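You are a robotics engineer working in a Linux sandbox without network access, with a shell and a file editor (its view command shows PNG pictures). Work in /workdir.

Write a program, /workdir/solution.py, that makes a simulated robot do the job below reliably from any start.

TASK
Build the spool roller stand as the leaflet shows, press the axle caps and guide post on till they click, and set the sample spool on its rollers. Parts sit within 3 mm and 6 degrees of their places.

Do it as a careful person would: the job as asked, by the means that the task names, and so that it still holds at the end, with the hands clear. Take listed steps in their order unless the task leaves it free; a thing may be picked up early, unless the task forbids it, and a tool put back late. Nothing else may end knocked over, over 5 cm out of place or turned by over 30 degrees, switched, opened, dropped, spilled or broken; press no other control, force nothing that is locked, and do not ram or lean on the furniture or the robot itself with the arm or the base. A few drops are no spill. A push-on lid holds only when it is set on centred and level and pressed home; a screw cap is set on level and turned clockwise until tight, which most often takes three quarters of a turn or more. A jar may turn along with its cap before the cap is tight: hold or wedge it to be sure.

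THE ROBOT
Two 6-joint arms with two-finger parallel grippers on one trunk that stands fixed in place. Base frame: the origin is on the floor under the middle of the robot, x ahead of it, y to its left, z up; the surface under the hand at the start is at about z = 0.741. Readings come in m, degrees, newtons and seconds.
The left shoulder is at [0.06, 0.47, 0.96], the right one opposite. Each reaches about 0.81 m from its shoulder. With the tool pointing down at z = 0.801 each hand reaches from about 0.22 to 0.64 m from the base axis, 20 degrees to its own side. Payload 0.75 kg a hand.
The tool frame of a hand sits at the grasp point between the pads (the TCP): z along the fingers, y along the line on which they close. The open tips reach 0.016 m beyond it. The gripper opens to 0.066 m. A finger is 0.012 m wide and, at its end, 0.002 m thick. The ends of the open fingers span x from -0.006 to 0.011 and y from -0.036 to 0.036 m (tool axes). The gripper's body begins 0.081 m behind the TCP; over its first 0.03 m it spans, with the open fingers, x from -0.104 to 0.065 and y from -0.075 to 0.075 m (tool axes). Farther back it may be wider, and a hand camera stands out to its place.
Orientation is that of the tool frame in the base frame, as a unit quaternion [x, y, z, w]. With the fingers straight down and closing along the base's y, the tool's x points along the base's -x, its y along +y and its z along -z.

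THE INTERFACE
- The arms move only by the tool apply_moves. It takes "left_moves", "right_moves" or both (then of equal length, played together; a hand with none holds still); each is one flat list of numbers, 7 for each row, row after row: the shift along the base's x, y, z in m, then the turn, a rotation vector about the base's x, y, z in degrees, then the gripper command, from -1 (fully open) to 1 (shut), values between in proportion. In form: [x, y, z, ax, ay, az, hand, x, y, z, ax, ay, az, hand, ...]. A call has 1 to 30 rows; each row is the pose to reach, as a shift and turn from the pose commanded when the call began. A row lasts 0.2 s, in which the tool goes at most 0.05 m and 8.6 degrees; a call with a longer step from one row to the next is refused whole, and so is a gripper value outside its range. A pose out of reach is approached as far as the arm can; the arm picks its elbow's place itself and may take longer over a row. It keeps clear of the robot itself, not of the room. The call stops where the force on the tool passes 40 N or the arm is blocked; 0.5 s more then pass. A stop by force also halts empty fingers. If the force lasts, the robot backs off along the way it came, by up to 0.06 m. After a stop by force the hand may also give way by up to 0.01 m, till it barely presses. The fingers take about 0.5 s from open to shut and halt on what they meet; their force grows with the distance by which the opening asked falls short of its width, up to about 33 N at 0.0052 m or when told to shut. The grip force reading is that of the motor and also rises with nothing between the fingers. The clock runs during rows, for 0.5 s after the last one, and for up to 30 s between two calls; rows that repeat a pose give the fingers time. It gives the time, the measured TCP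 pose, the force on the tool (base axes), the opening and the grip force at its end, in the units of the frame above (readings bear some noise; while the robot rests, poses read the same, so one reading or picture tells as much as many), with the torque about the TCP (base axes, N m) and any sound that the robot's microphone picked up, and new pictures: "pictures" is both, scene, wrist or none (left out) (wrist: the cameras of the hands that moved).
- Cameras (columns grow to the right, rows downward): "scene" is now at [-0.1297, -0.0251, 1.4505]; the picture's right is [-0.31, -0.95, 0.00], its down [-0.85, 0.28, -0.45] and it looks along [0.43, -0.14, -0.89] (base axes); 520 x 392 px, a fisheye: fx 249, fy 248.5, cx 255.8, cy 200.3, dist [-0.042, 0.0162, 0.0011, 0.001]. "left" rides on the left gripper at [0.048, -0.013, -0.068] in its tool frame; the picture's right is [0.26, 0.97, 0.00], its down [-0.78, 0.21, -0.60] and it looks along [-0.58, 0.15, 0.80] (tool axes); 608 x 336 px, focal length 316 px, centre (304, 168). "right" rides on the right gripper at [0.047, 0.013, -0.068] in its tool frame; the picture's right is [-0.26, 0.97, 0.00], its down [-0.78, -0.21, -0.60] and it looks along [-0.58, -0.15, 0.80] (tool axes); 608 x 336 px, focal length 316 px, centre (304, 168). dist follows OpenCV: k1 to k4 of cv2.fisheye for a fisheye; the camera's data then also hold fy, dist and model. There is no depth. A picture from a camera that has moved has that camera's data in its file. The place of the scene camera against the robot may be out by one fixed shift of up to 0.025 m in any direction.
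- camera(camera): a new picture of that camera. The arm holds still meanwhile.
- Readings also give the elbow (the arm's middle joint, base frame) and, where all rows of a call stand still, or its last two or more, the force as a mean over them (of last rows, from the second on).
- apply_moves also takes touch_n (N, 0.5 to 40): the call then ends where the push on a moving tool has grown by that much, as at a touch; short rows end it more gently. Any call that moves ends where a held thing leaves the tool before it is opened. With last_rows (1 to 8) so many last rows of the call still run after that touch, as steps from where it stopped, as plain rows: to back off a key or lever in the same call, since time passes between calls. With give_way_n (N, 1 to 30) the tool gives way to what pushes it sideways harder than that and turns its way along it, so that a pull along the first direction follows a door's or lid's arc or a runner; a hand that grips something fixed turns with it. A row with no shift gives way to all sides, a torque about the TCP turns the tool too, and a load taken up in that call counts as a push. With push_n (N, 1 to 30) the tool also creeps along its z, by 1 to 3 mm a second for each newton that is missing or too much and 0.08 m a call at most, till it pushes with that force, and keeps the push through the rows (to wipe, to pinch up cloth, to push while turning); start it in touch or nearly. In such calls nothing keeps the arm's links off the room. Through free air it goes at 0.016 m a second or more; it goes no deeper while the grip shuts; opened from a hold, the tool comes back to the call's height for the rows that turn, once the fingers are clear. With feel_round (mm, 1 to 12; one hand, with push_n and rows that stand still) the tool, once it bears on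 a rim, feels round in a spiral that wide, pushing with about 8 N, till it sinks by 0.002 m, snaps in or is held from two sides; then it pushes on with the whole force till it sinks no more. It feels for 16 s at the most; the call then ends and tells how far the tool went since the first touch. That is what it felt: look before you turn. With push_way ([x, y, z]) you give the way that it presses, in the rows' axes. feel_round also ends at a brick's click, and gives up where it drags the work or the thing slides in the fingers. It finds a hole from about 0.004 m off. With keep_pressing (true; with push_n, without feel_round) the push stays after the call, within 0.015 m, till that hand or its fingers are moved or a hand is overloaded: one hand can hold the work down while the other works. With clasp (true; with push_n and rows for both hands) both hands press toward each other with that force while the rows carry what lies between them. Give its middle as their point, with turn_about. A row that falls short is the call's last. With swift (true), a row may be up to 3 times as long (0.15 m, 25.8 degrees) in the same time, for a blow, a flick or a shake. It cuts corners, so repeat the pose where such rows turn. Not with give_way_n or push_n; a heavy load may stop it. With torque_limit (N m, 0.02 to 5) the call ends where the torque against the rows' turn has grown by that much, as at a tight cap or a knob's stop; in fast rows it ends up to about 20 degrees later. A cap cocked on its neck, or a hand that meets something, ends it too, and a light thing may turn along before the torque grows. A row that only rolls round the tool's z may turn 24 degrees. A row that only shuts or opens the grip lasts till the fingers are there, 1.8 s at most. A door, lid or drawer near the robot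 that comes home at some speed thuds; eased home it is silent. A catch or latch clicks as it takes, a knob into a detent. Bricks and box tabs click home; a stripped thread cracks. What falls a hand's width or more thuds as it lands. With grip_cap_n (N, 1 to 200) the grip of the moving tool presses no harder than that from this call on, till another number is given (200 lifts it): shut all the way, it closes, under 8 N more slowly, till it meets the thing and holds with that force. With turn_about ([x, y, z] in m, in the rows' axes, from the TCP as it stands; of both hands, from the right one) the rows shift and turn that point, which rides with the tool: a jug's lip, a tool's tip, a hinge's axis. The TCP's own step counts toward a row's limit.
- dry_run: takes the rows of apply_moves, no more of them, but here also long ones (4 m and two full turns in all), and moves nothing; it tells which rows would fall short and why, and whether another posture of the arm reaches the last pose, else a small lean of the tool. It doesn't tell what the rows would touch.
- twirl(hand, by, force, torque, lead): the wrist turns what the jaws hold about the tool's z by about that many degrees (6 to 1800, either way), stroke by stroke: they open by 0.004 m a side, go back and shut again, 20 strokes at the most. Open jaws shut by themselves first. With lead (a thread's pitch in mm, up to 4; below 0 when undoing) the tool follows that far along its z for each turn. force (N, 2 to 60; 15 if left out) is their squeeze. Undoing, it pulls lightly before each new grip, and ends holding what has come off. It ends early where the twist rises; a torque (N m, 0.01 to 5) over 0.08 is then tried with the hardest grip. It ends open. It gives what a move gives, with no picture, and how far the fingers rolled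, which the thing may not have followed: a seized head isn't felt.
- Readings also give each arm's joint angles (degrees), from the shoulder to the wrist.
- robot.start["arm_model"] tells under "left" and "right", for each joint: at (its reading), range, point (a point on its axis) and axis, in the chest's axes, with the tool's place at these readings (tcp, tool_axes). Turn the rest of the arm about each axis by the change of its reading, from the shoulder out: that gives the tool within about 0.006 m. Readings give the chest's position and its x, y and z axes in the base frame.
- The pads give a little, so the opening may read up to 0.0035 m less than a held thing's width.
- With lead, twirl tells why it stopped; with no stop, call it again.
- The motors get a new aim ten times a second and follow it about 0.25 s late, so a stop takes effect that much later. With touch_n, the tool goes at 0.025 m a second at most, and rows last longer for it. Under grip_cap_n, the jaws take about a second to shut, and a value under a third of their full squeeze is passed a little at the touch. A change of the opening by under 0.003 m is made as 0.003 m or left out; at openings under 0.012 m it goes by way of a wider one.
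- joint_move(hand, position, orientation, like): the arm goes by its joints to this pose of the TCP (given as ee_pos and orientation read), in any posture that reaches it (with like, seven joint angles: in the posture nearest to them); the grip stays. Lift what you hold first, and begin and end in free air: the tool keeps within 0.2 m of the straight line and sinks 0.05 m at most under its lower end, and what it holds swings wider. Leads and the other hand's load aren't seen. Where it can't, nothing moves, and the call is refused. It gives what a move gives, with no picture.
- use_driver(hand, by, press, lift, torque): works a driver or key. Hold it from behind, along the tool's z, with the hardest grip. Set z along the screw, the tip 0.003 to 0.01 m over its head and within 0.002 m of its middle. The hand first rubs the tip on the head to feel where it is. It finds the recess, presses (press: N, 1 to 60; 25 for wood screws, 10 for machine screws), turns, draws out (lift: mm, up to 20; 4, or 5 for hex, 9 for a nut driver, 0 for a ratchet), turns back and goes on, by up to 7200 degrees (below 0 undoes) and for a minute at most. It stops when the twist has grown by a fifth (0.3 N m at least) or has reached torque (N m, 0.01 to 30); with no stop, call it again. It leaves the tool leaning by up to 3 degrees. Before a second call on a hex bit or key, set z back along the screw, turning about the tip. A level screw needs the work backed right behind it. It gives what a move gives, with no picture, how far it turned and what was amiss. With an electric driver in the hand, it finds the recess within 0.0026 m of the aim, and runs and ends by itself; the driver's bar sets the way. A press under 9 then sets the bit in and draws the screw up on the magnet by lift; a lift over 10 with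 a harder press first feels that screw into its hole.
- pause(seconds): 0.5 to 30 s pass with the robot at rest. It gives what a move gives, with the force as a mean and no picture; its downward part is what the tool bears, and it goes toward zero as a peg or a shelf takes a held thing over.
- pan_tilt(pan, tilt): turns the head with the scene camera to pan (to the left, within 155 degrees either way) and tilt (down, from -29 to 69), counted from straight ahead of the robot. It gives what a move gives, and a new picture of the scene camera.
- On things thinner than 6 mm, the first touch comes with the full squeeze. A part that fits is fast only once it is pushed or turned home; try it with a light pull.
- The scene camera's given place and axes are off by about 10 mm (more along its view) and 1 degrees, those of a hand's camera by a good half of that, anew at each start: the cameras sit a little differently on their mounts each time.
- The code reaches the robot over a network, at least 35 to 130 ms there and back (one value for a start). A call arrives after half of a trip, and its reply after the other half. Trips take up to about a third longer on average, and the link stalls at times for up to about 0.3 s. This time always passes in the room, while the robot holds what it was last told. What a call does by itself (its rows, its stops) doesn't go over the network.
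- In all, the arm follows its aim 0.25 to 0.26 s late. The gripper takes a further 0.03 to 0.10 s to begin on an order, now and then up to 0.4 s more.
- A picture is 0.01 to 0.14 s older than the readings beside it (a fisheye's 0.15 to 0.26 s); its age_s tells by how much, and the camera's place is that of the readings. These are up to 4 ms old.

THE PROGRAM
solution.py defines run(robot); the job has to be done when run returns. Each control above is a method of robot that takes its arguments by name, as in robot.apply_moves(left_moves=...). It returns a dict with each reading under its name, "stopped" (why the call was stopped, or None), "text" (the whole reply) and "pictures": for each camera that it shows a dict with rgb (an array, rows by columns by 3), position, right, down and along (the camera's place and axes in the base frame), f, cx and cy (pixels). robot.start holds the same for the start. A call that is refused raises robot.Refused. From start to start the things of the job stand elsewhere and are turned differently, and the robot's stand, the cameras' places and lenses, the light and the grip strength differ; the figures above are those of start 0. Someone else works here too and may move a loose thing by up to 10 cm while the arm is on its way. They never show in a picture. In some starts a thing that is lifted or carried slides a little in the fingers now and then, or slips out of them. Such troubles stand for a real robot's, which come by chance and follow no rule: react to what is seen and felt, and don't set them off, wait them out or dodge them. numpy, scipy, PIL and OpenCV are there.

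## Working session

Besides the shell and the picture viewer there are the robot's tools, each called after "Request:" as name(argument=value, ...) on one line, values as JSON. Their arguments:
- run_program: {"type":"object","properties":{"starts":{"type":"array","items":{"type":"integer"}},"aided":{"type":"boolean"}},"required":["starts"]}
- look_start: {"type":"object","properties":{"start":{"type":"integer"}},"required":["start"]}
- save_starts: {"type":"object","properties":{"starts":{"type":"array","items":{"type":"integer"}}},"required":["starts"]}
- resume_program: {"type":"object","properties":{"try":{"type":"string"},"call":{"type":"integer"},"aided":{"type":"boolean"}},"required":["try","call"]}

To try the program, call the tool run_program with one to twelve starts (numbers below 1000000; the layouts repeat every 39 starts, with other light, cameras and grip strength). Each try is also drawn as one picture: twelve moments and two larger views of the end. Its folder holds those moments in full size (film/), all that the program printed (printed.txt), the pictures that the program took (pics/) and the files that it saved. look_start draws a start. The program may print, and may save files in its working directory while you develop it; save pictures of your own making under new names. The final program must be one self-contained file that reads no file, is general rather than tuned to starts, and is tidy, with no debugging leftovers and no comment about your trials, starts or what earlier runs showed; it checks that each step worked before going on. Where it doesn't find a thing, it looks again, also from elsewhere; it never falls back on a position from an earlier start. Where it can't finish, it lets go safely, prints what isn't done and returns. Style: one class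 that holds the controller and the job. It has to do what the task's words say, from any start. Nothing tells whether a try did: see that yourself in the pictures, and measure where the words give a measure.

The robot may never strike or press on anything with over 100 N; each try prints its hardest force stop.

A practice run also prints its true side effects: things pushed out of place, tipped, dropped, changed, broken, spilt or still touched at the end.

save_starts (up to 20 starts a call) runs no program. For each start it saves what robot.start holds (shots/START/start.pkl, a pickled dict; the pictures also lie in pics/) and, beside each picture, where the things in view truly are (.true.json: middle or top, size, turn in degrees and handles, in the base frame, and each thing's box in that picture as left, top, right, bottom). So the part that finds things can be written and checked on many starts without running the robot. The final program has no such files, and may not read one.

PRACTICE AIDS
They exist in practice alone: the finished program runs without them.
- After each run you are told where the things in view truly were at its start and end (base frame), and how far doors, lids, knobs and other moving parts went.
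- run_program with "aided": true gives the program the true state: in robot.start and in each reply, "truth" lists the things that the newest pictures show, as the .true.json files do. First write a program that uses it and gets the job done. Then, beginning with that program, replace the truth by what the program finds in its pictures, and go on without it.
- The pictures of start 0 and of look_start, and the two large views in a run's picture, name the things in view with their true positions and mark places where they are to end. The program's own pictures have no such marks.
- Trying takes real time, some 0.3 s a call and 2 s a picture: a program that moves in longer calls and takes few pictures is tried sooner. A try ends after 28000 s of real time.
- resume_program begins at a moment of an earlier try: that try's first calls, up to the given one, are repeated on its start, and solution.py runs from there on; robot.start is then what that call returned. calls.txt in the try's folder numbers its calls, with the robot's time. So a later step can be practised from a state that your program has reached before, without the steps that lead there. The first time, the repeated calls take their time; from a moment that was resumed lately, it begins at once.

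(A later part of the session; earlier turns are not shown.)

```bash
cd /workdir && cat src/74_handle.py src/76_job.py
```

```text
    # ------------------------------------------------------------ handling

    def recheck(self, thing, view, prior=IN_PLACE):
        """Corrects a thing's pose from a fresh view. Returns the fit, or None if the thing is not about there."""
        for reaches in (8, 5, 3, 2), (24, 16, 12, 8, 5, 3, 2):
            found = self.match(thing, [view], thing.pose, prior, reaches)
            if found.support > (0.38 if 'steel' in thing.kind.shape.colours else 0.5) and found.shown > 15:
                self.shift(thing, found.pose)
                return found
        return None

    def tie_to_base(self, view):
        """Corrects the place of a view's camera by the base that it shows; tells whether it does."""
        known = self.base.pose
        found = self.recheck(self.base, view)
        view.camera = known @ inv(self.base.pose) @ view.camera
        self.shift(self.base, known)
        return bool(found)

    def pick_station(self, thing, *gone):
        return make_station(thing.kind, thing.pose @ thing.kind.alike, LIFT, self.table,
                            self.bodies(thing, *gone) + self.fence)

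    def table_station(self, thing, T):
        return make_station(thing.kind, T @ thing.kind.alike, LIFT, self.table, self.bodies(thing) + self.fence)

    def seat_station(self, step, stage, base, out, extra=()):
        """A step's seat on a base at this pose, once so many steps are done."""
        built = [(done.kind.shape, base @ done.seat) for done in [WHOLE] + STEPS[:stage] if done is not step]
        return make_station(step.kind, base @ step.seat @ step.kind.freedom, base[:3, :3] @ step.way * out, self.table,
                            [*extra, *self.bodies(self.base, *self.parts[:stage + 1]), *self.fence], built)

    def backing(self, number, base):
        """What the second hand holds in a step, and how: the base against an axle, an axle against its cap."""
        step = STEPS[number]
        if step.kind is AXLE:
            thing, station = self.base, self.seat_station(WHOLE, number + 1, base, 0)
            station.costs += [[norm(apply(grip.tool, FINGERTIPS) - apply(step.seat, step.nose)) / 0.04 + grip.tool[0, 2] * -2]
                              for grip in BASE.grips]
        else:
            thing, station = self.parts[number - 2], self.seat_station(STEPS[number - 2], number, base, 0)
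            station.costs += [[2 * (1 + grip.tool[0, 2]) + (grip.tool[0, 0] > 0)] for grip in AXLE.grips]
        station.costs[int((base[1, 0] > 0) == (step.kind is CAP))] = np.inf
        plan = choose_grip(station)
        return plan and Record(thing=thing, side=plan.side, grip=plan.grip, seat=inv(base) @ plan.poses[0])

    def step_station(self, number, base):
        """The seat of a step, with the second hand in the way where one is needed."""
        step = STEPS[number]
        backing = self.backing(number, base) if step.kind in (AXLE, CAP) else None
        extra = hand_bodies(base @ backing.seat @ backing.grip.tool, 40) if backing else []
        station = self.seat_station(step, number, base, step.depth + RUN_UP, extra)
        if step.kind in (AXLE, CAP):
            station.costs[HANDS.index(backing.side) if backing else slice(2)] = np.inf
        station.backing = backing
        return station

    def close_on(self, arm, thing, grip):
        """Goes in from just behind a grip and shuts the fingers."""
        tool = thing.pose @ grip.tool
        self.glide(arm, tool @ pose(-Z * 18 * MM), within=1.2 * MM)
        self.glide(arm, tool @ pose(-Z * 2 * MM), stride=9 * MM)
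        self.glide(arm, tool, within=0.7 * MM)
        self.set_fingers(arm, 0)
        if not -4 * MM < arm.width - grip.width < 2 * MM:
            self.release(arm, grip)
            raise RuntimeError(f'the fingers missed the {thing.kind.name}')

    def pick(self, thing, target):
        """Lifts a thing with a grip that also serves the target station; returns the plan."""
        for _ in range(4):
            plan = choose_grip(self.pick_station(thing), target)
            if not plan:
                break
            arm = self.arms[plan.side]
            self.shift(thing, plan.poses[0])
            self.park(self.other(arm))
            self.set_fingers(arm, plan.grip.opening)
            self.travel(arm, thing.pose @ plan.grip.tool @ BACK_OFF)
            view = self.look(arm)
            for member in filter(None, (thing.on, thing)):
                if not self.recheck(member, view):
                    self.refind(member)
                    break
            else:
                if norm(gap(plan.poses[0], thing.pose)[:3]) < 8 * MM:
                    self.close_on(arm, thing, plan.grip)
                    arm.load, thing.on = thing, None
                    self.glide(arm, pose(Z * 4 * MM) @ arm.pose, free=False)
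                    self.glide(arm, pose(LIFT - Z * 4 * MM) @ arm.pose, free=False)
                    return plan
        raise RuntimeError(f'the {thing.kind.name} cannot be gripped')

    def gauge(self, thing, views, prior):
        """Corrects a thing's pose by one view after the other; tells whether any of them shows it."""
        seen = False
        for view in views:
            found = self.recheck(thing, view, prior)
            if found:
                seen, prior = True, inv(inv(prior + found.information) + inv(BETWEEN_HANDS))
        return seen

    def inspect(self, arm, grip, views):
        """Measures how the load really lies in the fingers."""
        thing = arm.load
        if arm.width < grip.width - 4 * MM:
            raise RuntimeError(f'the {thing.kind.name} slipped out of the fingers')
        if not self.gauge(thing, views, certainty((1.5, 0.5, 1.5, 2, 5, 1.5), thing.pose, arm.pose @ pose(FINGERTIPS))):
            raise RuntimeError(f'the {thing.kind.name} lies askew in the fingers')

    def holding_at(self, arm, T):
        """The tool pose that brings the load to a pose."""
        return T @ inv(arm.load.pose) @ arm.pose

    def release(self, arm, grip):
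        self.ease_off(arm)
        arm.load = None
        self.set_fingers(arm, grip.opening)
        self.glide(arm, arm.pose @ BACK_OFF, stride=16 * MM)

    def move_to_spot(self, thing, T):
        """Sets a thing down elsewhere on the table."""
        plan = self.pick(thing, self.table_station(thing, T))
        arm, goal = self.arms[plan.side], plan.poses[1]
        self.travel(arm, self.holding_at(arm, pose(LIFT) @ goal))
        self.inspect(arm, plan.grip, [self.look(arm)])
        self.glide(arm, self.holding_at(arm, pose(Z * 4 * MM) @ goal), within=1.5 * MM)
        self.glide(arm, self.holding_at(arm, pose(-Z * MM) @ goal), free=False)
        self.release(arm, plan.grip)
        self.shift(thing, goal)
        if not self.recheck(thing, self.view_of(goal[:3, 3], 0.13 + thing.kind.shape.radius), ON_TABLE):
            self.refind(thing)

    def line_up(self, arm, grip, step, seat):
        """Hovers the load before its seat and measures both with the cameras of both hands."""
        self.travel(arm, self.holding_at(arm, self.base.pose @ pose(step.way * (step.depth + RUN_UP)) @ seat))
        tool = self.holding_at(arm, self.base.pose @ seat)
        second = self.view_of(apply(arm.load.pose, step.nose) - self.base.pose[:3, :3] @ step.way * RUN_UP,
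                              0.16 + step.kind.shape.radius, tool[:3, 1],
                              hand_bodies(tool, OPEN) + hand_bodies(tool @ BACK_OFF, OPEN))
        own = self.look(arm)
        if not self.gauge(self.base, [second, own], IN_PLACE):
            raise RuntimeError('the base does not show where it should be')
        self.inspect(arm, grip, [own] + [second] * self.tie_to_base(second))

    def back_up(self, arm, backing):
        """Takes hold of what a part is pushed against. The base is also pressed onto the table."""
        self.set_fingers(arm, backing.grip.opening)
        self.travel(arm, self.base.pose @ backing.seat @ backing.grip.tool @ BACK_OFF)
        known = self.base.pose
        self.recheck(self.base, self.look(arm))
        backing.thing.pose = self.base.pose @ backing.seat
        self.close_on(arm, backing.thing, backing.grip)
        if backing.thing is self.base:
            arm.push = -Z * 14
            self.drive(arm, arm.q, free=False)
        self.shift(self.base, known)
        self.recheck(self.base, self.look(self.other(arm)), SLID)

    def press(self, arm, step, seat, backer):
        """Feeds the load in by small steps, pushing as much as it takes; tells whether it got home.

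        The soft arms would swerve if they were just sent beyond what stops them. So what a step falls
        short by is turned into a push straight along the way, which a backing hand returns.
        """
        goal, way, force, self.heard = self.base.pose @ seat, self.base.pose[:3, :3] @ step.way, 0, ''
        stay = backer and backer.q
        hold = apply(backer.pose, FINGERTIPS) if backer else None
        soft = sum(softness(hand.side, hand.q, way) for hand in (arm, backer) if hand)
        out = (arm.load.pose - goal)[:3, 3] @ way
        while force < step.force:
            aim = out - min(3 * MM, 3 * soft)
            T = pose(way * aim) @ goal
            arm.push = -way * force
            if backer:
                backer.push = way * force
                self.drive(backer, stay, free=False)
            self.drive(arm, self.joints_for(arm, self.holding_at(arm, T), apply(T, step.nose)), free=False)
            yielded = apply(backer.pose, FINGERTIPS) - hold if backer else 0
            out = ((arm.load.pose - goal)[:3, 3] - yielded) @ way
            B = self.base.pose[:3, :3].T
            print('dbg', round(force, 1), 'out', round(out / MM, 1), 'nose', (B @ (apply(arm.load.pose, step.nose) - apply(T, step.nose)) / MM).round(1),
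                  'turn', (B @ gap(T, arm.load.pose)[3:] / DEG).round(1), 'F', (B @ self.reply[arm.side + '_contact_force']).round(0), *([(B @ yielded / MM).round(1)] if backer else []))
            if 'click' in self.heard or (step.kind is AXLE and out < MM) or out < -8 * MM:
                break
            force = max(0, force + (out - aim) / soft + (force > 2 and out - aim > 1.5 * MM))
        home = 'click' in self.heard or (step.kind is AXLE and out < 4 * MM)
        self.ease_off(arm, backer)
        return home

    def ease_off(self, *arms):
        """Takes the push off the hands where they are."""
        holds = [(arm, arm.q, arm.push) for arm in arms if arm and arm.push.any()]
        for share, (arm, q, push) in product((0.8, 0.6, 0.4, 0.2, 0), holds):
            arm.push = push * share
            self.drive(arm, q, free=False)

    def insert(self, arm, grip, step, seat, backing):
        """Brings the load into its seat; where it snags, draws it out, measures anew and tries again."""
        def advance(out, **how):
            T = self.base.pose @ pose(step.way * out) @ seat
            self.glide(arm, self.holding_at(arm, T), focus=apply(T, step.nose), **how)
            return (inv(self.base.pose) @ arm.load.pose - seat)[:3, 3] @ step.way < out + 6 * MM

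        helper = self.other(arm)
        for _ in range(3):
            self.line_up(arm, grip, step, seat)
            if backing:
                self.back_up(helper, backing)
            advance(step.depth + RUN_UP - 2 * MM, within=1.2 * MM)
            advance(step.depth + 2 * MM, stride=3 * MM, within=0.7 * MM)
            if step.force:
                home = self.press(arm, step, seat, helper if step.kind is CAP else None)
            else:
                home = all(advance(out, free=False) for out in np.linspace(step.depth, -MM, 4)[1:])
            self.look(arm), self.look(helper)
            if not home:
                advance(step.depth + RUN_UP, stride=4 * MM, free=False)
            if backing:
                self.release(helper, backing.grip)
            if home:
                return
        raise RuntimeError(f'the {step.kind.name} does not go in')

    def mount(self, number):
        """Does one step of the leaflet and checks it."""
        step, thing, base = STEPS[number], self.parts[number], self.base.pose
        station = self.step_station(number, base)
        plan = self.pick(thing, station)
        arm, seat = self.arms[plan.side], inv(base) @ plan.poses[1]
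        self.insert(arm, plan.grip, step, seat, station.backing)
        self.release(arm, plan.grip)
        thing.pose = self.base.pose @ seat
        if station.backing:
            view = self.view_of(thing.pose[:3, 3], 0.2, self.base.pose[:3, 1] + Z)
        else:
            view = self.look(self.other(arm))
        self.recheck(self.base, view)
        thing.pose, thing.on = self.base.pose @ seat, self.base
        self.recheck(thing, view, certainty((2, 2, 2, 3, 3, 3)))
        print('seat', gap(seat, inv(self.base.pose) @ thing.pose) / U6)
        thing.pose = self.base.pose @ seat

    # ------------------------------------------------------------ the job

    def best_spot(self, numbers):
        """Where on the table the base lets the hands do these steps most easily, or None."""
        picks = {n: self.pick_station(self.parts[n], self.base, *self.parts[:n]) for n in numbers}
        least = {n: choose_grip(picks[n]) for n in numbers}
        numbers = sorted(filter(least.get, numbers), key=lambda n: STEPS[n].kind not in (AXLE, CAP))
        spots = [self.base.pose, *free_spots(BASE, self.outline, self.bodies(self.base), self.table, 0.02, turns(Z, 24))]
        limit, best, bounds = 6, None, np.zeros(len(spots))
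        for (k, T), n in product(enumerate(spots), numbers):
            if bounds[k] < limit:
                seat = self.seat_station(STEPS[n], n, T, STEPS[n].depth + RUN_UP)
                bounds[k] = max(bounds[k], grip_costs(picks[n], seat).min() - least[n].cost)
        for k in np.argsort(bounds):
            worst = bounds[k]
            for n in numbers:
                if worst < limit:
                    plan = choose_grip(self.step_station(n, spots[k]), picks[n], limit=limit + least[n].cost)
                    worst = max(worst, plan.cost - least[n].cost) if plan else np.inf
            if worst < limit:
                limit, best = worst - 0.1, spots[k]
        return best

    def bring_within_reach(self, thing, target):
        """If no one grip serves both a thing's place and the target, sets it down where a second grip can."""
        source = self.pick_station(thing)
        direct = choose_grip(source, target)
        limit, best = direct.cost - 3 if direct else np.inf, None
        if limit < 0:
            return
        spots = free_spots(thing.kind, self.outline, self.bodies(thing), self.table, 0.03, turns(Z, 12))
        stops = [self.table_station(thing, T) for T in spots]
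        for stop in sorted(stops, key=lambda stop: grip_costs(source, stop).min() + grip_costs(stop, target).min()):
            first = choose_grip(source, stop, limit=limit - grip_costs(stop, target).min())
            second = first and choose_grip(stop, target, limit=limit - first.cost)
            if second:
                limit, best = first.cost + second.cost - 0.2, stop
        if best:
            self.move_to_spot(thing, best.poses[0])

    def stage_base(self):
        spot = self.best_spot(range(self.done, len(STEPS)))
        self.bring_within_reach(self.base, self.table_station(self.base, spot))
        self.move_to_spot(self.base, spot)

    def prepare(self):
        self.survey()
        self.stage_base()
        self.calibrate_arms(0.2, 0.08, 4)

    def build(self):
        self.prepare()
        for self.done in range(self.done, len(STEPS)):
            self.mount(self.done)
        for arm in self.arms.values():
            self.park(arm)


def run(robot):
    Builder(robot).build()
```

```bash
cd /workdir && cat src/72_look.py; cat tools/hook.py; ls v | head -50
```

```text
    # ------------------------------------------------------------ what lies where

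    def add(self, kind, T=np.eye(4), on=None):
        """Notes a thing, along with what a rack of its kind holds. It counts as lost until it is seen."""
        thing = Record(number=len(self.things), kind=kind, pose=T, on=on, lost=on is None)
        self.things.append(thing)
        for rider, offset in kind.holds:
            self.add(rider, T @ offset, thing)
        return thing

    def family(self, thing):
        return [thing] + [rider for rider in self.things if rider.on is thing]

    def shift(self, thing, T):
        change = nudge(twist(T)) @ inv(thing.pose)
        for member in self.family(thing):
            member.pose = change @ member.pose

    def group(self, thing):
        """The shapes of a thing and of what lies on it, with their poses in its frame."""
        return [(member.kind.shape, inv(thing.pose) @ member.pose) for member in self.family(thing)]

    def bodies(self, *but):
        """Shape and pose of every thing whose place is known, but for these and what lies on them."""
        return [(thing.kind.shape, thing.pose) for thing in self.things
                if not (thing.on or thing).lost and thing not in but and not (thing.on and thing.on in but)]

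    def hand(self, arm):
        return hand_bodies(arm.pose, round(arm.width / MM))

    # ------------------------------------------------------------ looking

    def look(self, arm):
        picture = self.robot.camera(camera=arm.side)['pictures'][arm.side]
        view = make_view(picture['rgb'], arm.pose @ arm.mount, picture['f'], (picture['cx'] - 0.5, picture['cy'] - 0.5))
        view.fingers, view.q, view.hand = finger_shape(round(arm.width / MM, 1)), arm.q, self.hand(self.other(arm))
        view.hidden = grown(render(view, [(view.fingers, arm.pose)]), 3)
        return view

    def match(self, thing, views, guess, prior, reaches=(16, 12, 8, 5, 3, 2)):
        """Fits a thing and what lies on it to views, with everything else in the way."""
        return fit([(view, self.group(thing), self.bodies(thing) + view.hand) for view in views], guess, prior, reaches)

    def viewpoints(self, arm, point, distance):
        """Tool poses whose camera sees a point between the fingertips from about so far, and their costs."""
        eye = frame(arm.mount[:3, 3], FINGERTIPS - arm.mount[:3, 3], Y)
        tools, costs = [], []
        for tilt, scale in product((8, 22, 36, 50, 60), (1, 1.25, 1.6, 2.1, 2.8)):
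            eyes = turns(Z, 12)[:, None] @ at(turn=Y * (180 - tilt)) @ pose(-Z * distance * scale) @ turns(Z, 12)
            tools.append(pose(point) @ eyes.reshape(-1, 4, 4) @ inv(eye))
            costs.append(0.5 * strain(arm.side, tools[-1]) + ((tilt - 25) / 40) ** 2 + 2 * (scale - 1))
        return np.vstack(tools), np.concatenate(costs)

    def go_first(self, arm, point, tools, costs, obstacles=()):
        """Travels to the cheapest viewpoint with room around it and a free line of sight; tells whether it did."""
        solid = self.bodies() + self.fence + self.hand(self.other(arm)) + list(obstacles)
        screens = [(shape, inv(T)) for shape, T in solid if not touches(shape, apply(inv(T), [point]), 10 * MM)]
        for T in tools[np.argsort(costs)[:min(400, np.isfinite(costs).sum())]]:
            eye = apply(T, arm.mount[:3, 3])
            if (all(cast(shape, apply(U, eye), apply(U, [point])) > 1 for shape, U in screens)
                    and is_clear(arm.side, T, OPEN, solid, self.table, 25 * MM) and self.route(arm, T)):
                self.travel(arm, T)
                self.set_fingers(arm, OPEN)
                return True
        return False

    def view_of(self, point, distance, along=np.zeros(3), obstacles=()):
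        """A view of a point by whichever free hand gets the better one, if possible along this line."""
        options = []
        for arm in [arm for arm in self.arms.values() if not arm.load]:
            tools, costs = self.viewpoints(arm, point, distance)
            costs += 0.1 * norm(inverse(arm.side, tools) - arm.q, axis=1)
            costs -= 6 * abs(unit((tools @ arm.mount)[:, :3, 3] - point) @ unit(along))
            options.append((arm, tools, costs))
        for arm, tools, costs in sorted(options, key=lambda option: option[2].min()):
            if not self.other(arm).load:
                self.park(self.other(arm))
            if self.go_first(arm, point, tools, costs, obstacles):
                return self.look(arm)
        raise RuntimeError('no camera gets a view of the place')

    def overviews(self):
        """Views from high up: the middle of the table first, then its sides, then all from other angles."""
        for toward, y in product((Z, Z + 0.5 * Y, Z - 0.5 * Y), (0.14, -0.14, 0.42, -0.42)):
            yield self.view_of(np.array([0.42 - 0.1 * abs(y), y, self.table]), 0.42, toward)

    def sightings(self, thing, view, prior=ON_TABLE, rests=1):
        """The fits of a thing to the patches of its colour in a view, the most convincing first."""
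        guesses = detect(view, thing.kind, self.group(thing), thing.kind.rests[:rests], self.table,
                         self.bodies(thing) + view.hand)
        guesses = [guess for guess in guesses
                   if not any(touches(shape, apply(inv(T), [guess.pose[:3, 3]]), MM) for shape, T in self.fence)]
        fits = []
        for guess in guesses[:9]:
            found = self.match(thing, [view], guess.pose, prior)
            found.merit = found.support * found.shown ** 0.25 * guess.overlap ** 0.5
            if found.support > 0.5 and found.shown > 12:
                fits.append(found)
        return sorted(fits, key=lambda found: -found.merit)

    def find(self, thing, views, rests=1):
        """Looks for a thing in views, and takes a sighting for true once a second, closer view bears it out."""
        thing.on, thing.lost, tried = None, True, []
        for view in views:
            for sighting in self.sightings(thing, view, rests=rests):
                point = sighting.pose[:3, 3]
                if any(norm(point - other) < 15 * MM for other in tried):
                    continue
                tried.append(point)
                closer = self.view_of(point, 0.13 + 1.2 * thing.kind.shape.radius)
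                for found in self.sightings(thing, closer, rests=rests):
                    if found.support > 0.6 and norm(found.pose[:3, 3] - point) < 15 * MM:
                        self.shift(thing, found.pose)
                        thing.lost = False
                        return
        raise RuntimeError(f'the {thing.kind.name} is nowhere to be seen')

    def refind(self, thing):
        """Looks for a thing that is not where it was: around that place first, then everywhere."""
        thing.on, thing.lost = None, True
        point = np.r_[thing.pose[:2, 3], self.table]
        nearby = (self.view_of(point, 0.3, toward) for toward in (Z, Z - 0.6 * X))
        self.find(thing, (view for views in (nearby, self.overviews()) for view in views), rests=None)

    def calibrate_camera(self, arm):
        """Finds how the camera sits on the hand from its pictures of the fingers."""
        sights = []
        for opening in 20, 44, OPEN:
            self.set_fingers(arm, opening)
            view = self.look(arm)
            view.camera, view.hidden = arm.mount, np.zeros_like(view.hidden)
            sights.append((view, [(view.fingers, np.eye(4))], []))
        found = fit(sights, np.eye(4), certainty((5, 5, 5, 0.6, 0.6, 0.6)), (50, 40, 30, 20, 12, 8, 4, 2, 2))
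        arm.mount = inv(found.pose) @ arm.mount

    def circle_base(self, arm, distance, height, count):
        """Sees the base from postures as unlike as can be, with the fingertips above a height."""
        self.park(self.other(arm))
        point, seen = self.base.pose[:3, 3], []
        tools, costs = self.viewpoints(arm, point, distance)
        costs[(tools[:, 2, 3] < self.table + height) | (tools[:, 2, 2] > -0.65)] = np.inf
        joints, novelty = inverse(arm.side, tools) * [2, 2, 2, 1, 2, 0.5], np.full(len(tools), 2.0)
        for _ in range(count):
            if self.go_first(arm, point, tools, costs - 2 * novelty):
                novelty = np.minimum(novelty, norm(joints - arm.q * [2, 2, 2, 1, 2, 0.5], axis=1))
                for found in self.sightings(self.base, self.look(arm), ANYHOW)[:1]:
                    if found.support > 0.8:
                        seen.append(Record(arm=arm, reading=arm.q - arm.offset, base=inv(arm.pose) @ found.pose,
                                           information=found.information))
        return seen

    def calibrate_arms(self, distance, height, count):
        """Finds the joints' offsets and the table's height that make all views of the base agree."""
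        for _ in range(3):
            seen = [sight for arm in self.arms.values() for sight in self.circle_base(arm, distance, height, count)]
            if len(seen) >= count:
                offsets, sureness, base, misfit = solve_offsets(list(self.arms.values()), seen)
                if misfit < 2.5 * MM:
                    for arm, offset, sure in zip(self.arms.values(), offsets, sureness):
                        arm.offset, arm.sureness = offset, sure
                    for thing in self.things:
                        thing.pose = pose(Z * (base[2, 3] - self.table)) @ thing.pose
                    self.table = base[2, 3]
                    self.shift(self.base, base)
                    self.read(self.reply)
                    return
            self.find_base()
        raise RuntimeError('the views of the base do not agree')

    def find_base(self):
        for view in self.overviews():
            for found in self.sightings(self.base, view, ANYHOW):
                if found.support > 0.8 and found.shown > 100:
                    self.shift(self.base, found.pose)
                    self.base.lost = False
                    return
        raise RuntimeError('the base is nowhere to be seen')

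    def survey(self):
        """Calibrates cameras and arms, and finds the whole kit."""
        for arm in self.arms.values():
            self.anchor(arm)
            self.park(arm)
            self.calibrate_camera(arm)
        self.base = self.add(BASE)
        self.find_base()
        self.calibrate_arms(0.29, 0.19, 6)
        views = tee(self.overviews(), 5)
        axle_rack, bearing_rack = self.add(AXLE_RACK), self.add(BEARING_RACK)
        self.find(axle_rack, views[0])
        self.find(bearing_rack, views[1])
        behind = frame(Z * self.table + self.base.pose[:3, 3] * [1, 1, 0], Z,
                       np.cross(Z, axle_rack.pose[:3, 3] - bearing_rack.pose[:3, 3]))
        depth = max(apply(inv(behind) @ T, shape.corners)[:, 1].max() for shape, T in self.bodies())
        self.fence = [(LEAFLET, behind @ pose(Y * (depth + 5 * MM)))]
        for kind, stream in zip((POST, CAP, CAP), views[2:]):
            self.find(self.add(kind), stream)
        for cap in self.things[-2:]:
            if cap.pose[:3, 0] @ behind[:3, 0] < 0:
                cap.pose = cap.pose @ at(turn=Z * 180)
        self.outline = np.vstack([apply(T, shape.corners) for shape, T in self.bodies()])
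        for step in STEPS:
            self.parts.append(next(thing for thing in self.things if thing.kind is step.kind and thing not in self.parts))



# ======== DEV HOOK
import pickle, time, traceback, sys
np.set_printoptions(precision=2, suppress=True, linewidth=200)
U6 = np.repeat([MM, DEG], 3)
TN = {'roller stand base': BASE, 'bearing rack': BEARING_RACK, 'axle rack': AXLE_RACK, 'filament guide post': POST, 'black axle cap': CAP,
      'blue bearing': BEARING, 'flanged roller': ROLLER, 'steel axle': AXLE, 'small sample spool': SPOOL}
EV = []; CALLS = []; FITS = []; DRV = []; LAST = Record(truth=None, t=0)
def ev(*a): EV.append(f'{len(CALLS):4d} {LAST.t:6.1f} ' + ' '.join(str(x) for x in a))
class Tap:
    def __init__(s, r): s.r = r; s.start = LAST.start; s.Refused = r.Refused
    def __getattr__(s, n):
        def f(**k):
            try: r = getattr(s.r, n)(**k)
            except s.Refused as e: CALLS.append((n, None, str(e))); ev('REFUSED', e); raise
            CALLS.append((n, None, r)); LAST.t = r.get('time', LAST.t)
            if n == 'camera': tr = r.get('truth'); LAST.truth = tr['things'] if isinstance(tr, dict) else tr
            for l in r['text'].split('\n'):
                if any(w in l.lower() for w in ('sound', 'click', 'thud', 'reach', 'stop', 'heard', 'clear')): ev('TEXT', l[:200])
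            return r
        return f
def terr(kind, T):
    c = [t for t in LAST.truth or [] if TN.get(t['name']) is kind]
    if not c: return ''
    t = min(c, key=lambda t: norm(np.array(t['centre']) - T[:3, 3])); p = np.array(t['centre'])
    if kind in (BASE, BEARING_RACK, AXLE_RACK): p[2] = t['foot_top_z'][0]
    return f"err{((T[:3,3]-p)*1000).round(1)} yaw {np.arctan2(T[1,0],T[0,0])/DEG:.0f}/{t['yaw']} tilt {t['tilt']}"
STATES = {}
KINDS = {k.name: k for k in TN.values()}
def snap(b):
    import io
    class P(pickle.Pickler):
        def persistent_id(s, o): return 'L' if o is LEAFLET else o.name if isinstance(o, Record) and hasattr(o, 'grips') else None
    f = io.BytesIO(); P(f).dump({k: v for k, v in vars(b).items() if k not in ('robot', 'reply', 'heard')}); return f.getvalue()
def unsnap(b, data):
    import io
    class P(pickle.Unpickler):
        def persistent_load(s, n): return LEAFLET if n == 'L' else KINDS[n]
    fresh = b.arms; vars(b).update(P(io.BytesIO(data)).load())
    for h in HANDS: vars(b.arms[h]).update({k: v for k, v in vars(fresh[h]).items() if k not in vars(b.arms[h])})
def instrument():
    m0, d0, l0 = Builder.match, Builder.drive, Builder.look
    def look(s, arm):
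        v = l0(s, arm); v.call = len(CALLS) - 1; v.side = arm.side; v.tool = arm.pose; v.width = arm.width; return v
    def match(s, thing, views, guess, *a, **k):
        f = m0(s, thing, views, guess, *a, **k); who = sys._getframe(1).f_code.co_name
        FITS.append(dict(n=thing.number, views=[(v.call, v.side, v.camera, v.tool, v.width) for v in views], guess=guess, pose=f.pose, a=a, k=k, table=s.table, hands={h: (x.pose, x.width) for h, x in s.arms.items()},
                         things=[(t.kind.name, t.pose, t.on.number if t.on else None, t.lost) for t in s.things]))
        ev('fit' if who != 'sightings' else 'sfit', len(FITS) - 1, who, thing.kind.name, f'{f.support:.2f}/{f.shown:.0f}', 'd', (gap(guess, f.pose) / U6).round(1), terr(thing.kind, f.pose)); return f
    def drive(s, a, q, free=True):
        q0 = a.q; d0(s, a, q, free); h = a.side
        DRV.append((len(CALLS), h, free, q0, q, a.q, np.c_[a.bias, a.drag], a.push.copy(), a.aim + a.offset, sys._getframe(2).f_code.co_name, s.reply[h + '_contact_force'], a.width))
    Builder.match, Builder.drive, Builder.look = match, drive, look
    def wrap(n):
        f0 = getattr(Builder, n)
        def f(s, *a, **k):
            if n == 'mount': STATES.setdefault(a[0], (len(CALLS), snap(s)))
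            ev('>', n, *[x.kind.name if hasattr(x, 'kind') else x.side if hasattr(x, 'side') else x for x in a if isinstance(x, (Record, int, float)) and not hasattr(x, 'tool')]); r = f0(s, *a, **k)
            if n == 'close_on': ev('width', round(a[0].width*1000,1), 'grasp err', (twist(inv(a[1].pose @ a[2].tool) @ a[0].pose) / U6).round(1))
            if n == 'calibrate_arms': ev('cal', s.table, *[x.offset / DEG for x in s.arms.values()], terr(BASE, s.base.pose))
            return r
        setattr(Builder, n, f)
    for n in WRAP:
        if hasattr(Builder, n): wrap(n)
WRAP = 'find refind calibrate_arms pick close_on release mount move_to_spot press line_up verify recover stage_base'.split()
def dump():
    open('ev.txt', 'w').write('\n'.join(EV) + '\n')
    pickle.dump(dict(calls=CALLS, fits=FITS, drv=DRV, states=STATES, start=LAST.start), open('log.pkl', 'wb'))
_print = print
def print(*a):
    ev('PRINT', *a)
    if str(a[0]) not in ('short', 'seat', 'dbg'): _print(*a)
_run = run
def run(robot):
    instrument(); LAST.start = robot.start; t0 = time.time()
    if 'RESUME' in globals():
        Builder.prepare = lambda b: unsnap(b, RESUME)
        LAST.start = dict(robot.pause(seconds=0.5), pictures={h: robot.camera(camera=h)['pictures'][h] for h in HANDS})
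    try: _run(Tap(robot))
    except Exception as e: print('EXC', repr(e), [f'{x.name}:{x.lineno}' for x in traceback.extract_tb(e.__traceback__) if x.name != 'f'][2:])
    finally: print(len(CALLS), 'calls', sum(c[0] == 'camera' for c in CALLS), 'pics', LAST.t, 's; real', round(time.time() - t0)); dump()
a.png
b.png
```

```bash
cd /workdir && ls runs | head -80 | tr '\n' ' '; ls runs/001*/pics | head -30 | tr '\n' ' '; ls runs/002*/pics | head -40 | tr '\n' ' '; cat tools/pics.py; cat shots/0/pics/*scene*.true.json 2>/dev/null | head -c 2500
```

```text
003_start4 004_start4 005_start4 006_start21 008_start176 009_start176 010_start7 011_start31 011_start36 011_start7 012_start31 012_start46 012_start7 013_start7 014_start1 014_start2 014_start3 015_start1 015_start2 016_start2 016_start4 017_start2 018_start12 018_start24 018_start3 018_start4 019_start0 020_start12 021_start12 022_start12 023_start12 024_start12 025_start0 025_start12 026_start12 027_start12 028_start12 029_start12 030_start12 031_start12 032_start12 033_start12 fake12_ # usage: pics.py RUN cols scale idx... (picture order index; a-b ranges)
exec(open('/workdir/tools/dev.py').read())
d=sorted(glob.glob(f'/workdir/runs/{sys.argv[1]}*'))[-1]; L=pickle.load(open(d+'/log.pkl','rb'))
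P=[(i,c[2]) for i,c in enumerate(L['calls']) if c[0]=='camera']; ims=[]
for a in sys.argv[4:]:
    lo,hi=(a.split('-')*2)[:2]
    for i,r in P:
        if int(lo)<=i<=int(hi):
            (n,p),=r['pictures'].items(); im=p['rgb'][...,::-1]; im=cv2.resize(im if n=='scene' else im[::-1,::-1],None,fx=float(sys.argv[3]),fy=float(sys.argv[3]),interpolation=cv2.INTER_AREA)
            cv2.putText(im,f'{i}{n[0]}',(3,14),0,.5,(0,0,255),1); ims.append(im)
mont(ims,int(sys.argv[2]))
{"time_s": 0.0, "things": [{"name": "roller stand base", "centre": [0.49, -0.024, 0.754], "size": [0.086, 0.16, 0.025], "yaw": 17.0, "tilt": 0, "foot_top_z": [0.741, 0.766], "box": [180, 132, 230, 168]}, {"name": "blue bearing", "centre": [0.387, 0.23, 0.761], "size": [0.022, 0.022, 0.007], "yaw": -175.0, "tilt": 90, "foot_top_z": [0.75, 0.772]}, {"name": "blue bearing", "centre": [0.394, 0.158, 0.761], "size": [0.022, 0.022, 0.007], "yaw": -175.0, "tilt": 90, "foot_top_z": [0.75, 0.772]}, {"name": "blue bearing", "centre": [0.452, 0.236, 0.761], "size": [0.022, 0.022, 0.007], "yaw": -175.0, "tilt": 90, "foot_top_z": [0.75, 0.772]}, {"name": "blue bearing", "centre": [0.458, 0.164, 0.761], "size": [0.022, 0.022, 0.007], "yaw": -175.0, "tilt": 90, "foot_top_z": [0.75, 0.772]}, {"name": "flanged roller", "centre": [0.525, 0.207, 0.763], "size": [0.03, 0.03, 0.056], "yaw": -175.0, "tilt": 90, "foot_top_z": [0.748, 0.778], "box": [136, 151, 153, 164]}, {"name": "flanged roller", "centre": [0.594, 0.213, 0.763], "size": [0.03, 0.03, 0.056], "yaw": -175.0, "tilt": 90, "foot_top_z": [0.748, 0.778], "box": [134, 139, 150, 151]}, {"name": "steel axle", "centre": [0.35, -0.217, 0.759], "size": [0.017, 0.02, 0.112], "yaw": -3.0, "tilt": 90, "foot_top_z": [0.75, 0.768], "box": [253, 156, 285, 167]}, {"name": "steel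 axle", "centre": [0.403, -0.218, 0.759], "size": [0.017, 0.02, 0.112], "yaw": -3.0, "tilt": 90, "foot_top_z": [0.75, 0.768], "box": [248, 144, 279, 154]}, {"name": "small sample spool", "centre": [0.511, -0.218, 0.815], "size": [0.14, 0.14, 0.045], "yaw": -2.0, "tilt": 90, "foot_top_z": [0.743, 0.887], "box": [243, 99, 266, 139]}, {"name": "black axle cap", "centre": [0.423, 0.355, 0.75], "size": [0.017, 0.02, 0.014], "yaw": 75.0, "tilt": 90, "foot_top_z": [0.741, 0.758]}, {"name": "filament guide post", "centre": [0.327, 0.022, 0.775], "size": [0.02, 0.012, 0.067], "yaw": -114.0, "tilt": 0, "foot_top_z": [0.741, 0.808], "box": [196, 178, 205, 191]}, {"name": "axle rack", "centre": [0.458, -0.217, 0.75], "size": [0.15, 0.25, 0.019], "yaw": -92.0, "tilt": 0, "foot_top_z": [0.741, 0.76], "box": [231, 116, 290, 174]}, {"name": "bearing rack", "centre": [0.495, 0.204, 0.752], "size": [0.15, 0.26, 0.021], "yaw": -85.0, "tilt": 0, "foot_top_z": [0.741, 0.762], "box": [125, 136, 176, 203]}, {"name": "planet gear", "centre": [0.514, -0.374, 0.754], "size": [0.041, 0.041, 0.025], "yaw": -84.0, "tilt": 0, "foot_top_z": [0.741, 0.766], "box": [286, 118, 297, 128]}, {"ls: cannot access 'runs/001*/pics': No such file or directory
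ls: cannot access 'runs/002*/pics': No such file or directory
```

```bash
cd /workdir && ls runs/025_start12/ runs/025_start12/film | head -40 | tr '\n' ' '; ls pics | head; ls pics | wc -l; ls runs/003_start4/pics | wc -l; ls tools; cat tools/dev.py
```

```text
runs/025_start12/: calls.txt ev.txt film film.png log.pkl log0.pkl pics printed.txt solution.py  runs/025_start12/film: 00_0s.png 01_32s.png 02_69s.png 03_104s.png 04_136s.png 05_180s.png 06_238s.png 07_303s.png 08_378s.png 09_478s.png 10_627s.png 11_762s.png 0
6
an1.py
an2.py
an3.py
an4.py
an5.py
an6.py
crop.py
dev.py
drv.py
e1.py
e2.py
e3.py
e4.py
ed.py
ev.py
exlib.py
fake.py
feas.py
feas2.py
fit_finger.py
fit_parts.py
fitbase.py
fits.py
hook.py
lay.py
lay2.py
mini.py
mkviews.py
mock.py
models_dev.py
mont.py
noise.py
noise2.py
pics.py
refit.py
replay.py
rerun.py
resume.py
sagfit.py
t_detect.py
tr.py
vis0.py
x1.py
x2.py
x3.py
import glob,pickle,json,sys,time
import os; os.environ['OPENBLAS_NUM_THREADS']='1'
_src=''.join(open(f).read() for f in sorted(glob.glob('/workdir/src/[0-9]*.py'))); open('/tmp/all.py','w').write(_src); exec(compile(_src,'/tmp/all.py','exec'))
if os.path.exists('/workdir/v/a.png'): os.remove('/workdir/v/a.png')
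np.set_printoptions(precision=2,suppress=True,linewidth=200)
U=np.repeat([MM,DEG],3)
def campose(p):
    T=np.eye(4); T[:3,:3]=Rotation.from_matrix(np.array([p['right'],p['down'],p['along']]).T).as_matrix(); T[:3,3]=p['position']; return T
def pview(p,cam=None): return make_view(p['rgb'],campose(p) if cam is None else cam,p['f'],(p['cx']-.5,p['cy']-.5))
def draw(view,items,sc=2,size=None,rot=True):
    im=cv2.resize((np.clip(view.rgb[...,::-1]*.85,0,1)**.75*255).astype(np.uint8),None,fx=sc,fy=sc,interpolation=cv2.INTER_CUBIC); c=None
    for shape,T in items:
        e=visible_edges(view,shape,T,[b for b in items if b[1] is not T]); uv=project(view,apply(T,e.points))[0]
        if c is None and len(uv): c=(uv.max(0)+uv.min(0))/2
        for q,o,p in zip(uv,e.outer,e.paint): cv2.circle(im,tuple(np.round(((q+.5)*sc-.5)*8).astype(int)),6,(0,255,255) if p=='unseen' else (0,255,0) if o else (255,255,0),-1,cv2.LINE_AA,3)
    if size:
        if c is None: c=view.centre
        im=cv2.getRectSubPix(im,(size[0],size[1]),tuple(np.round(c*sc)+.5))
    return np.ascontiguousarray(im[::-1,::-1]) if rot else im
def mont(ims,cols,f='/workdir/v/a.png'):
    H=max(i.shape[0] for i in ims);W=max(i.shape[1] for i in ims)
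    ims=[cv2.copyMakeBorder(i,0,H-i.shape[0],0,W-i.shape[1],0) for i in ims]
    while len(ims)%cols: ims.append(ims[0]*0)
    cv2.imwrite(f,np.vstack([np.hstack(ims[i:i+cols]) for i in range(0,len(ims),cols)]))
def point_shift(S,S2,P):
    """displacement of edge points P of S when its corners move to those of S2"""
    A=[];B=[];o=0
    for V in S.solids:
        n=len(V)//2; r=np.arange(n); a=(r+1)%n; A+=[r+o,r+o,r+n+o]; B+=[r+n+o,a+o,a+n+o]; o+=2*n
    A=np.concatenate(A);B=np.concatenate(B); a=S.corners[A]; d=S.corners[B]-a
    t=np.clip(((P[:,None]-a)*d).sum(2)/((d*d).sum(1)+1e-15),0,1); k=norm(P[:,None]-a-t[...,None]*d,axis=2).argmin(1); t=t[np.arange(len(P)),k][:,None]
    return np.array([(c-S.corners)[A[k]]*(1-t)+(c-S.corners)[B[k]]*t for c in S2])
def fit_model(build,spacing,par,keys,obs,reaches,damp=1.,focal=False):
    """obs: records with view, T, guess, prior, arg, group (shared pose)"""
    def corners(p,a): return np.vstack([v for g in build(Record(**p),*a).values() for v in g])*MM
    groups={}
    for o in obs: groups.setdefault(getattr(o,'group',id(o)),[]).append(o)
    for R in reaches:
        cache={}; n=len(keys); H=np.eye(n)*damp; b=np.zeros(n); back=[]; res=[]
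        for g in groups.values():
            J=[];r=[];w=[]
            for o in g:
                a=getattr(o,'arg',())
                if a not in cache: cache[a]=make_shape(spacing,**build(Record(**par),*a)),[corners({**par,k:par[k]+.01},a) for k in keys]
                S,S2=cache[a]; o.shape=S; e=visible_edges(o.view,S,o.T,getattr(o,'others',[]))
                if not len(e.points): continue
                f,wo=find_edges(o.view,e,o.T,R); m,rows=edge_equations(o.view,e,o.T,f)
                J.append(np.c_[rows,np.einsum('kpi,pi->pk',point_shift(S,S2,e.points)@o.T[:3,:3].T,rows[:,:3])/.01]); r.append(m); w.append(wo/(1+(4*m/R)**2)/(R/2)**2); res+=list(abs(m[wo>0]))
                o.support=((abs(m)<1)&(wo>0)&e.outer).sum()/max(1,(e.outer&(e.paint!='unseen')).sum())
            if not J: continue
            J=np.vstack(J);r=np.concatenate(r);w=np.concatenate(w); A=J.T@(J*w[:,None]); c=J.T@(w*r); o=g[0]
            A[:6,:6]+=o.prior; c[:6]+=o.prior@gap(o.guess,o.T); Ai=inv(A[:6,:6])
            H+=A[6:,6:]-A[6:,:6]@Ai@A[:6,6:]; b+=c[6:]-A[6:,:6]@Ai@c[:6]; back.append((g,Ai,A[:6,6:],c[:6]))
        x=-np.linalg.solve(H,b)
        for k,d in zip(keys,x): par[k]+=d
        for g,Ai,A,c in back:
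            T=moved(g[0].T,-Ai@(c+A@x))
            for o in g: o.T=T
    print('median',np.median(res).round(2),len(res),' '.join(f'{k}={par[k]:.2f}' for k in keys))
```

```bash
cd /workdir && ls runs/003_start4/pics runs/004_start4/pics runs/005_start4/pics runs/006_start21/pics | tr '\n' ' ' | head -c 1500; echo; cat tools/e1.py | head -60; ls shots | tr '\n' ' '
```

```text
runs/003_start4/pics: 000_left.json 000_left.png 000_right.json 000_right.png 000_scene.json 000_scene.png  runs/004_start4/pics: 000_left.json 000_left.png 000_right.json 000_right.png 000_scene.json 000_scene.png 001_scene.json 001_scene.png 004_right.json 004_right.png 006_right.json 006_right.png 010_right.json 010_right.png 012_right.json 012_right.png 015_right.json 015_right.png 018_right.json 018_right.png  runs/005_start4/pics: 000_left.json 000_left.png 000_right.json 000_right.png 000_scene.json 000_scene.png 001_scene.json 001_scene.png 004_left.json 004_left.png 007_left.json 007_left.png 009_left.json 009_left.png 011_left.json 011_left.png 013_left.json 013_left.png 016_left.json 016_left.png 021_right.json 021_right.png 022_right.json 022_right.png 024_right.json 024_right.png 026_right.json 026_right.png 027_right.json 027_right.png 028_right.json 028_right.png  runs/006_start21/pics: 000_left.json 000_left.png 000_right.json 000_right.png 000_scene.json 000_scene.png 003_left.json 003_left.png 006_left.json 006_left.png 008_left.json 008_left.png 010_left.json 010_left.png 014_left.json 014_left.png 016_left.json 016_left.png 018_left.json 018_left.png 020_left.json 020_left.png 023_left.json 023_left.png 025_left.json 025_left.png 
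def run(robot):
    e=Ex(robot); h='right'
    e.go('left',[0.33,0.35,1.05],DOWN)
    P=np.array([0.40,-0.04,0.82]); R=ry(-20)*DOWN
    e.go(h,g=0.6)
    sync(e,h,P+[0,0,0.08],R)
    e.go(h,P,R); rec(e,h,'arrive')
    q0=ik(h,P,R)
    sg=np.array([1,1,-1,1,1,1])
    jsend(e,h,[q0-2*sg],'x')
    for d in np.arange(-0.5,1.5,0.04): jsend(e,h,[q0+d*sg],'fine')
    rng=np.random.default_rng(0)
    b=np.array([0.33,0.85,-0.6,0.25,0.25,0.25])
    for name,amps in (('d1',np.linspace(1.6,0.6,10)),('d2',np.linspace(2.5,0.5,16)),('d3',np.repeat(np.linspace(1.5,0.6,8),2))):
        for k in range(16):
            q=q0+rng.uniform(-.5,.5,6)
            jsend(e,h,[q+b*a*(-1)**(i//(2 if name=='d3' else 1)) for i,a in enumerate(amps)]+[q],name)
    for k in range(16):
        q=q0+rng.uniform(-.5,.5,6); B=sg*(2*abs(b)+1.0)
        jsend(e,h,[q-B*a for a in (0.5,1,1,1,0.5,0.3,0.2,0.1,0.05,0)],'oneside')
    for R in (ry(-20)*DOWN,rx(25)*DOWN):
      e.go(h,P,R); sync(e,h,P,R)
      for z in np.arange(0.772,0.73,-0.003):
        e.go(h,[P[0],P[1],z],R,v=0.005,hold=3); rec(e,h,'press')
        if e.last['stopped']: break
    e.save()
0 1 10 11 12 13 137 138 14 15 16 17 176 177 18 19 2 20 21 215 216 22 23 24 25 26 27 28 29 3 30 31 32 33 34 35 36 37 38 39 4 5 59 6 60 7 8 9 98 99 
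```

```bash
cd /workdir && python3 - <<'E'
import cv2,glob,numpy as np
fs=sorted(glob.glob('runs/004_start4/pics/0[01]*right.png'))[1:]+sorted(glob.glob('runs/005_start4/pics/*t.png'))[2:]
ims=[cv2.putText(cv2.resize(cv2.imread(f),(200,110)),f[5:8]+f.split('/')[-1][:5],(2,12),0,.4,(0,0,255)) for f in fs]
while len(ims)%6: ims.append(ims[0]*0)
cv2.imwrite('v/a.png',np.vstack([np.hstack(ims[i:i+6]) for i in range(0,len(ims),6)]))
E
```

```text
(no output)
```

View /workdir/v/a.png

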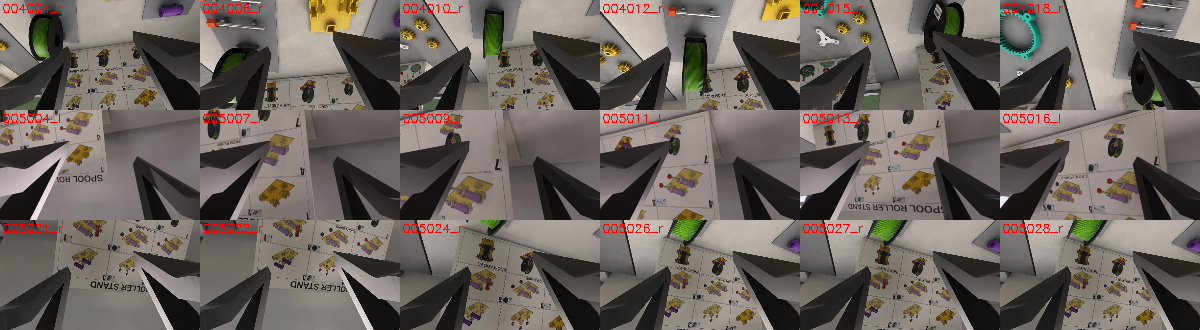

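```bash
cd /workdir && python3 - <<'E'
import cv2,glob,numpy as np
ims=[cv2.resize(cv2.imread('runs/005_start4/pics/'+f)[::-1,::-1][20:330,80:560],None,fx=2,fy=2,interpolation=cv2.INTER_CUBIC) for f in ('016_left.png','011_left.png')]
cv2.imwrite('v/a.png',np.clip(np.vstack(ims)*1.4,0,255).astype(np.uint8))
E
```

```text
(no output)
```

View /workdir/v/a.png

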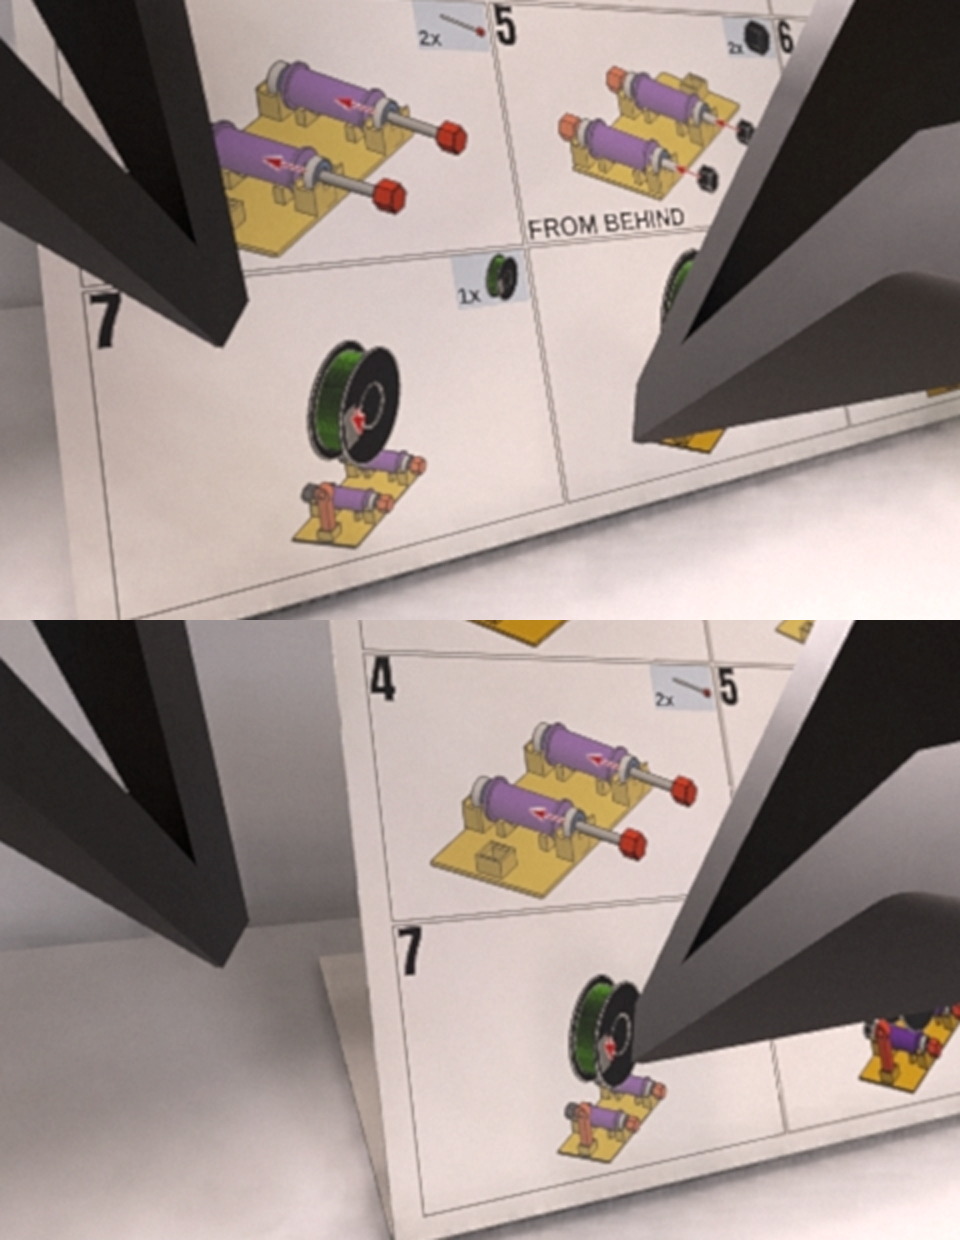

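```bash
cd /workdir && python3 - <<'E'
s=open('tools/x2.py').read()
s=s.replace("product((0, 10, 20, 30, 40), (1, -1))","product((0, 10, 20, 30, 40, -10, -20, -30, -40), (1, -1))").replace("(lean > 0)","(lean != 0)").replace("at(40) @ seat), 20), self.table, 8 * MM)","at(60) @ seat), 20), self.table, 3 * MM)")
s=s.replace("if out < 55","if out < 66")
open('tools/x2.py','w').write(s)
E
python3 tools/resume.py 025_start12 6 tools/x2.py
```

```text
025_start12 call 338
```

Request:
resume_program(try="025_start12", call=338, aided=true)

```text
start 12: the program ran to its end; ended at 846 s after 100 calls; force stops 0; side effects: rs bearing is still touched; rs axle is still touched; picture: runs/034_start12/film.png
truly, at the start (base frame, m): roller stand base middle [0.444, -0.046, 0.757], turned -107.0 degrees; blue bearing middle [0.413, 0.212, 0.764], turned -160.0 degrees; blue bearing middle [0.438, 0.145, 0.764], turned -160.0 degrees; blue bearing middle [0.474, 0.235, 0.764], turned -160.0 degrees; blue bearing middle [0.499, 0.167, 0.764], turned -160.0 degrees; flanged roller middle [0.552, 0.225, 0.766], turned -160.0 degrees; flanged roller middle [0.618, 0.249, 0.766], turned -160.0 degrees; steel axle middle [0.392, -0.245, 0.762], turned -6.0 degrees; steel axle middle [0.445, -0.249, 0.762], turned -6.0 degrees; small sample spool middle [0.553, -0.254, 0.818], turned -4.0 degrees; filament guide post middle [0.284, -0.068, 0.778], turned -107.0 degrees; bearing rack middle [0.524, 0.215, 0.755], turned -70.0 degrees; axle rack middle [0.5, -0.25, 0.754], turned -94.0 degrees; planet gear middle [0.507, -0.426, 0.757], turned -86.0 degrees
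truly, at the end (base frame, m): roller stand base middle [0.439, 0.043, 0.757], turned -88.0 degrees; blue bearing middle [0.5, 0.009, 0.768], turned 1.0 degrees; blue bearing middle [0.42, 0.007, 0.768], turned 2.0 degrees; flanged roller middle [0.499, 0.046, 0.767], turned 0.0 degrees; flanged roller middle [0.419, 0.043, 0.767], turned -179.0 degrees; steel axle middle [0.497, -0.033, 0.77], turned 166.0 degrees; small sample spool middle [0.553, -0.254, 0.818], turned -4.0 degrees; black axle cap middle [0.333, 0.035, 0.753], turned 94.0 degrees; filament guide post middle [0.284, -0.068, 0.778], turned -107.0 degrees; axle rack middle [0.5, -0.25, 0.754], turned -94.0 degrees; bearing rack middle [0.521, 0.214, 0.755], turned -70.0 degrees; roller stand leaflet middle [0.786, -0.037, 0.877], turned -97.0 degrees
0.8 40 -1
pin [ 0.42 -0.27  0.18]
F0  o92.8 h0.1,0.3 n0.0,0.3 B41 |95 0 1 t1
F0  o90.0 h0.6,0.1 n0.9,0.2 B41 |92 1 0 t1
F0 w88.8 o87.6 h2.1,-1.2 n2.9,-1.3 B41 |90 1 0 t0
F1 w87.7 o86.9 h-1.4,2.9 n-1.5,3.0 B41 |90 -3 2 t2
F2 w86.8 o85.7 h0.3,-0.6 n1.2,-0.5 B41 |89 -2 0 t0
F3 w85.8 o84.5 h-2.1,1.5 n-1.8,2.2 B41 |88 -3 1 t2
F4 w84.2 o82.3 h0.2,-0.7 n0.7,-0.6 B41 |87 -2 0 t0
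F3 w82.3 o80.2 h1.8,-1.6 n2.9,-1.9 B41 |85 -0 0 t-1
F5 w80.0 o78.5 h-2.5,3.0 n-1.8,4.3 B42 |85 -2 2 t2
F4 w78.4 o76.5 h1.5,-1.4 n2.5,-1.3 B42 |83 -0 0 t-1
F6 w76.4 o74.4 h-2.8,3.2 n-3.1,3.5 B42 |82 -2 2 t2
F5 w74.1 o71.9 h0.4,-1.5 n1.8,-1.2 B42 |80 -2 0 t-1
F5 w71.7 o68.9 h1.8,0.9 n2.3,1.2 B43 |80 -3 1 t1
F4 w68.7 o67.0 h1.2,-0.2 n2.5,-0.3 B43 |79 -3 0 t0
F6 w67.2 o65.5 h-2.6,3.6 n-2.1,4.5 B43 |78 -5 2 t3
EXC RuntimeError('end') ['build:1377', 'mount:1311', 'insert:1429']
97 calls 18 pics 846.1 s; real 229
```

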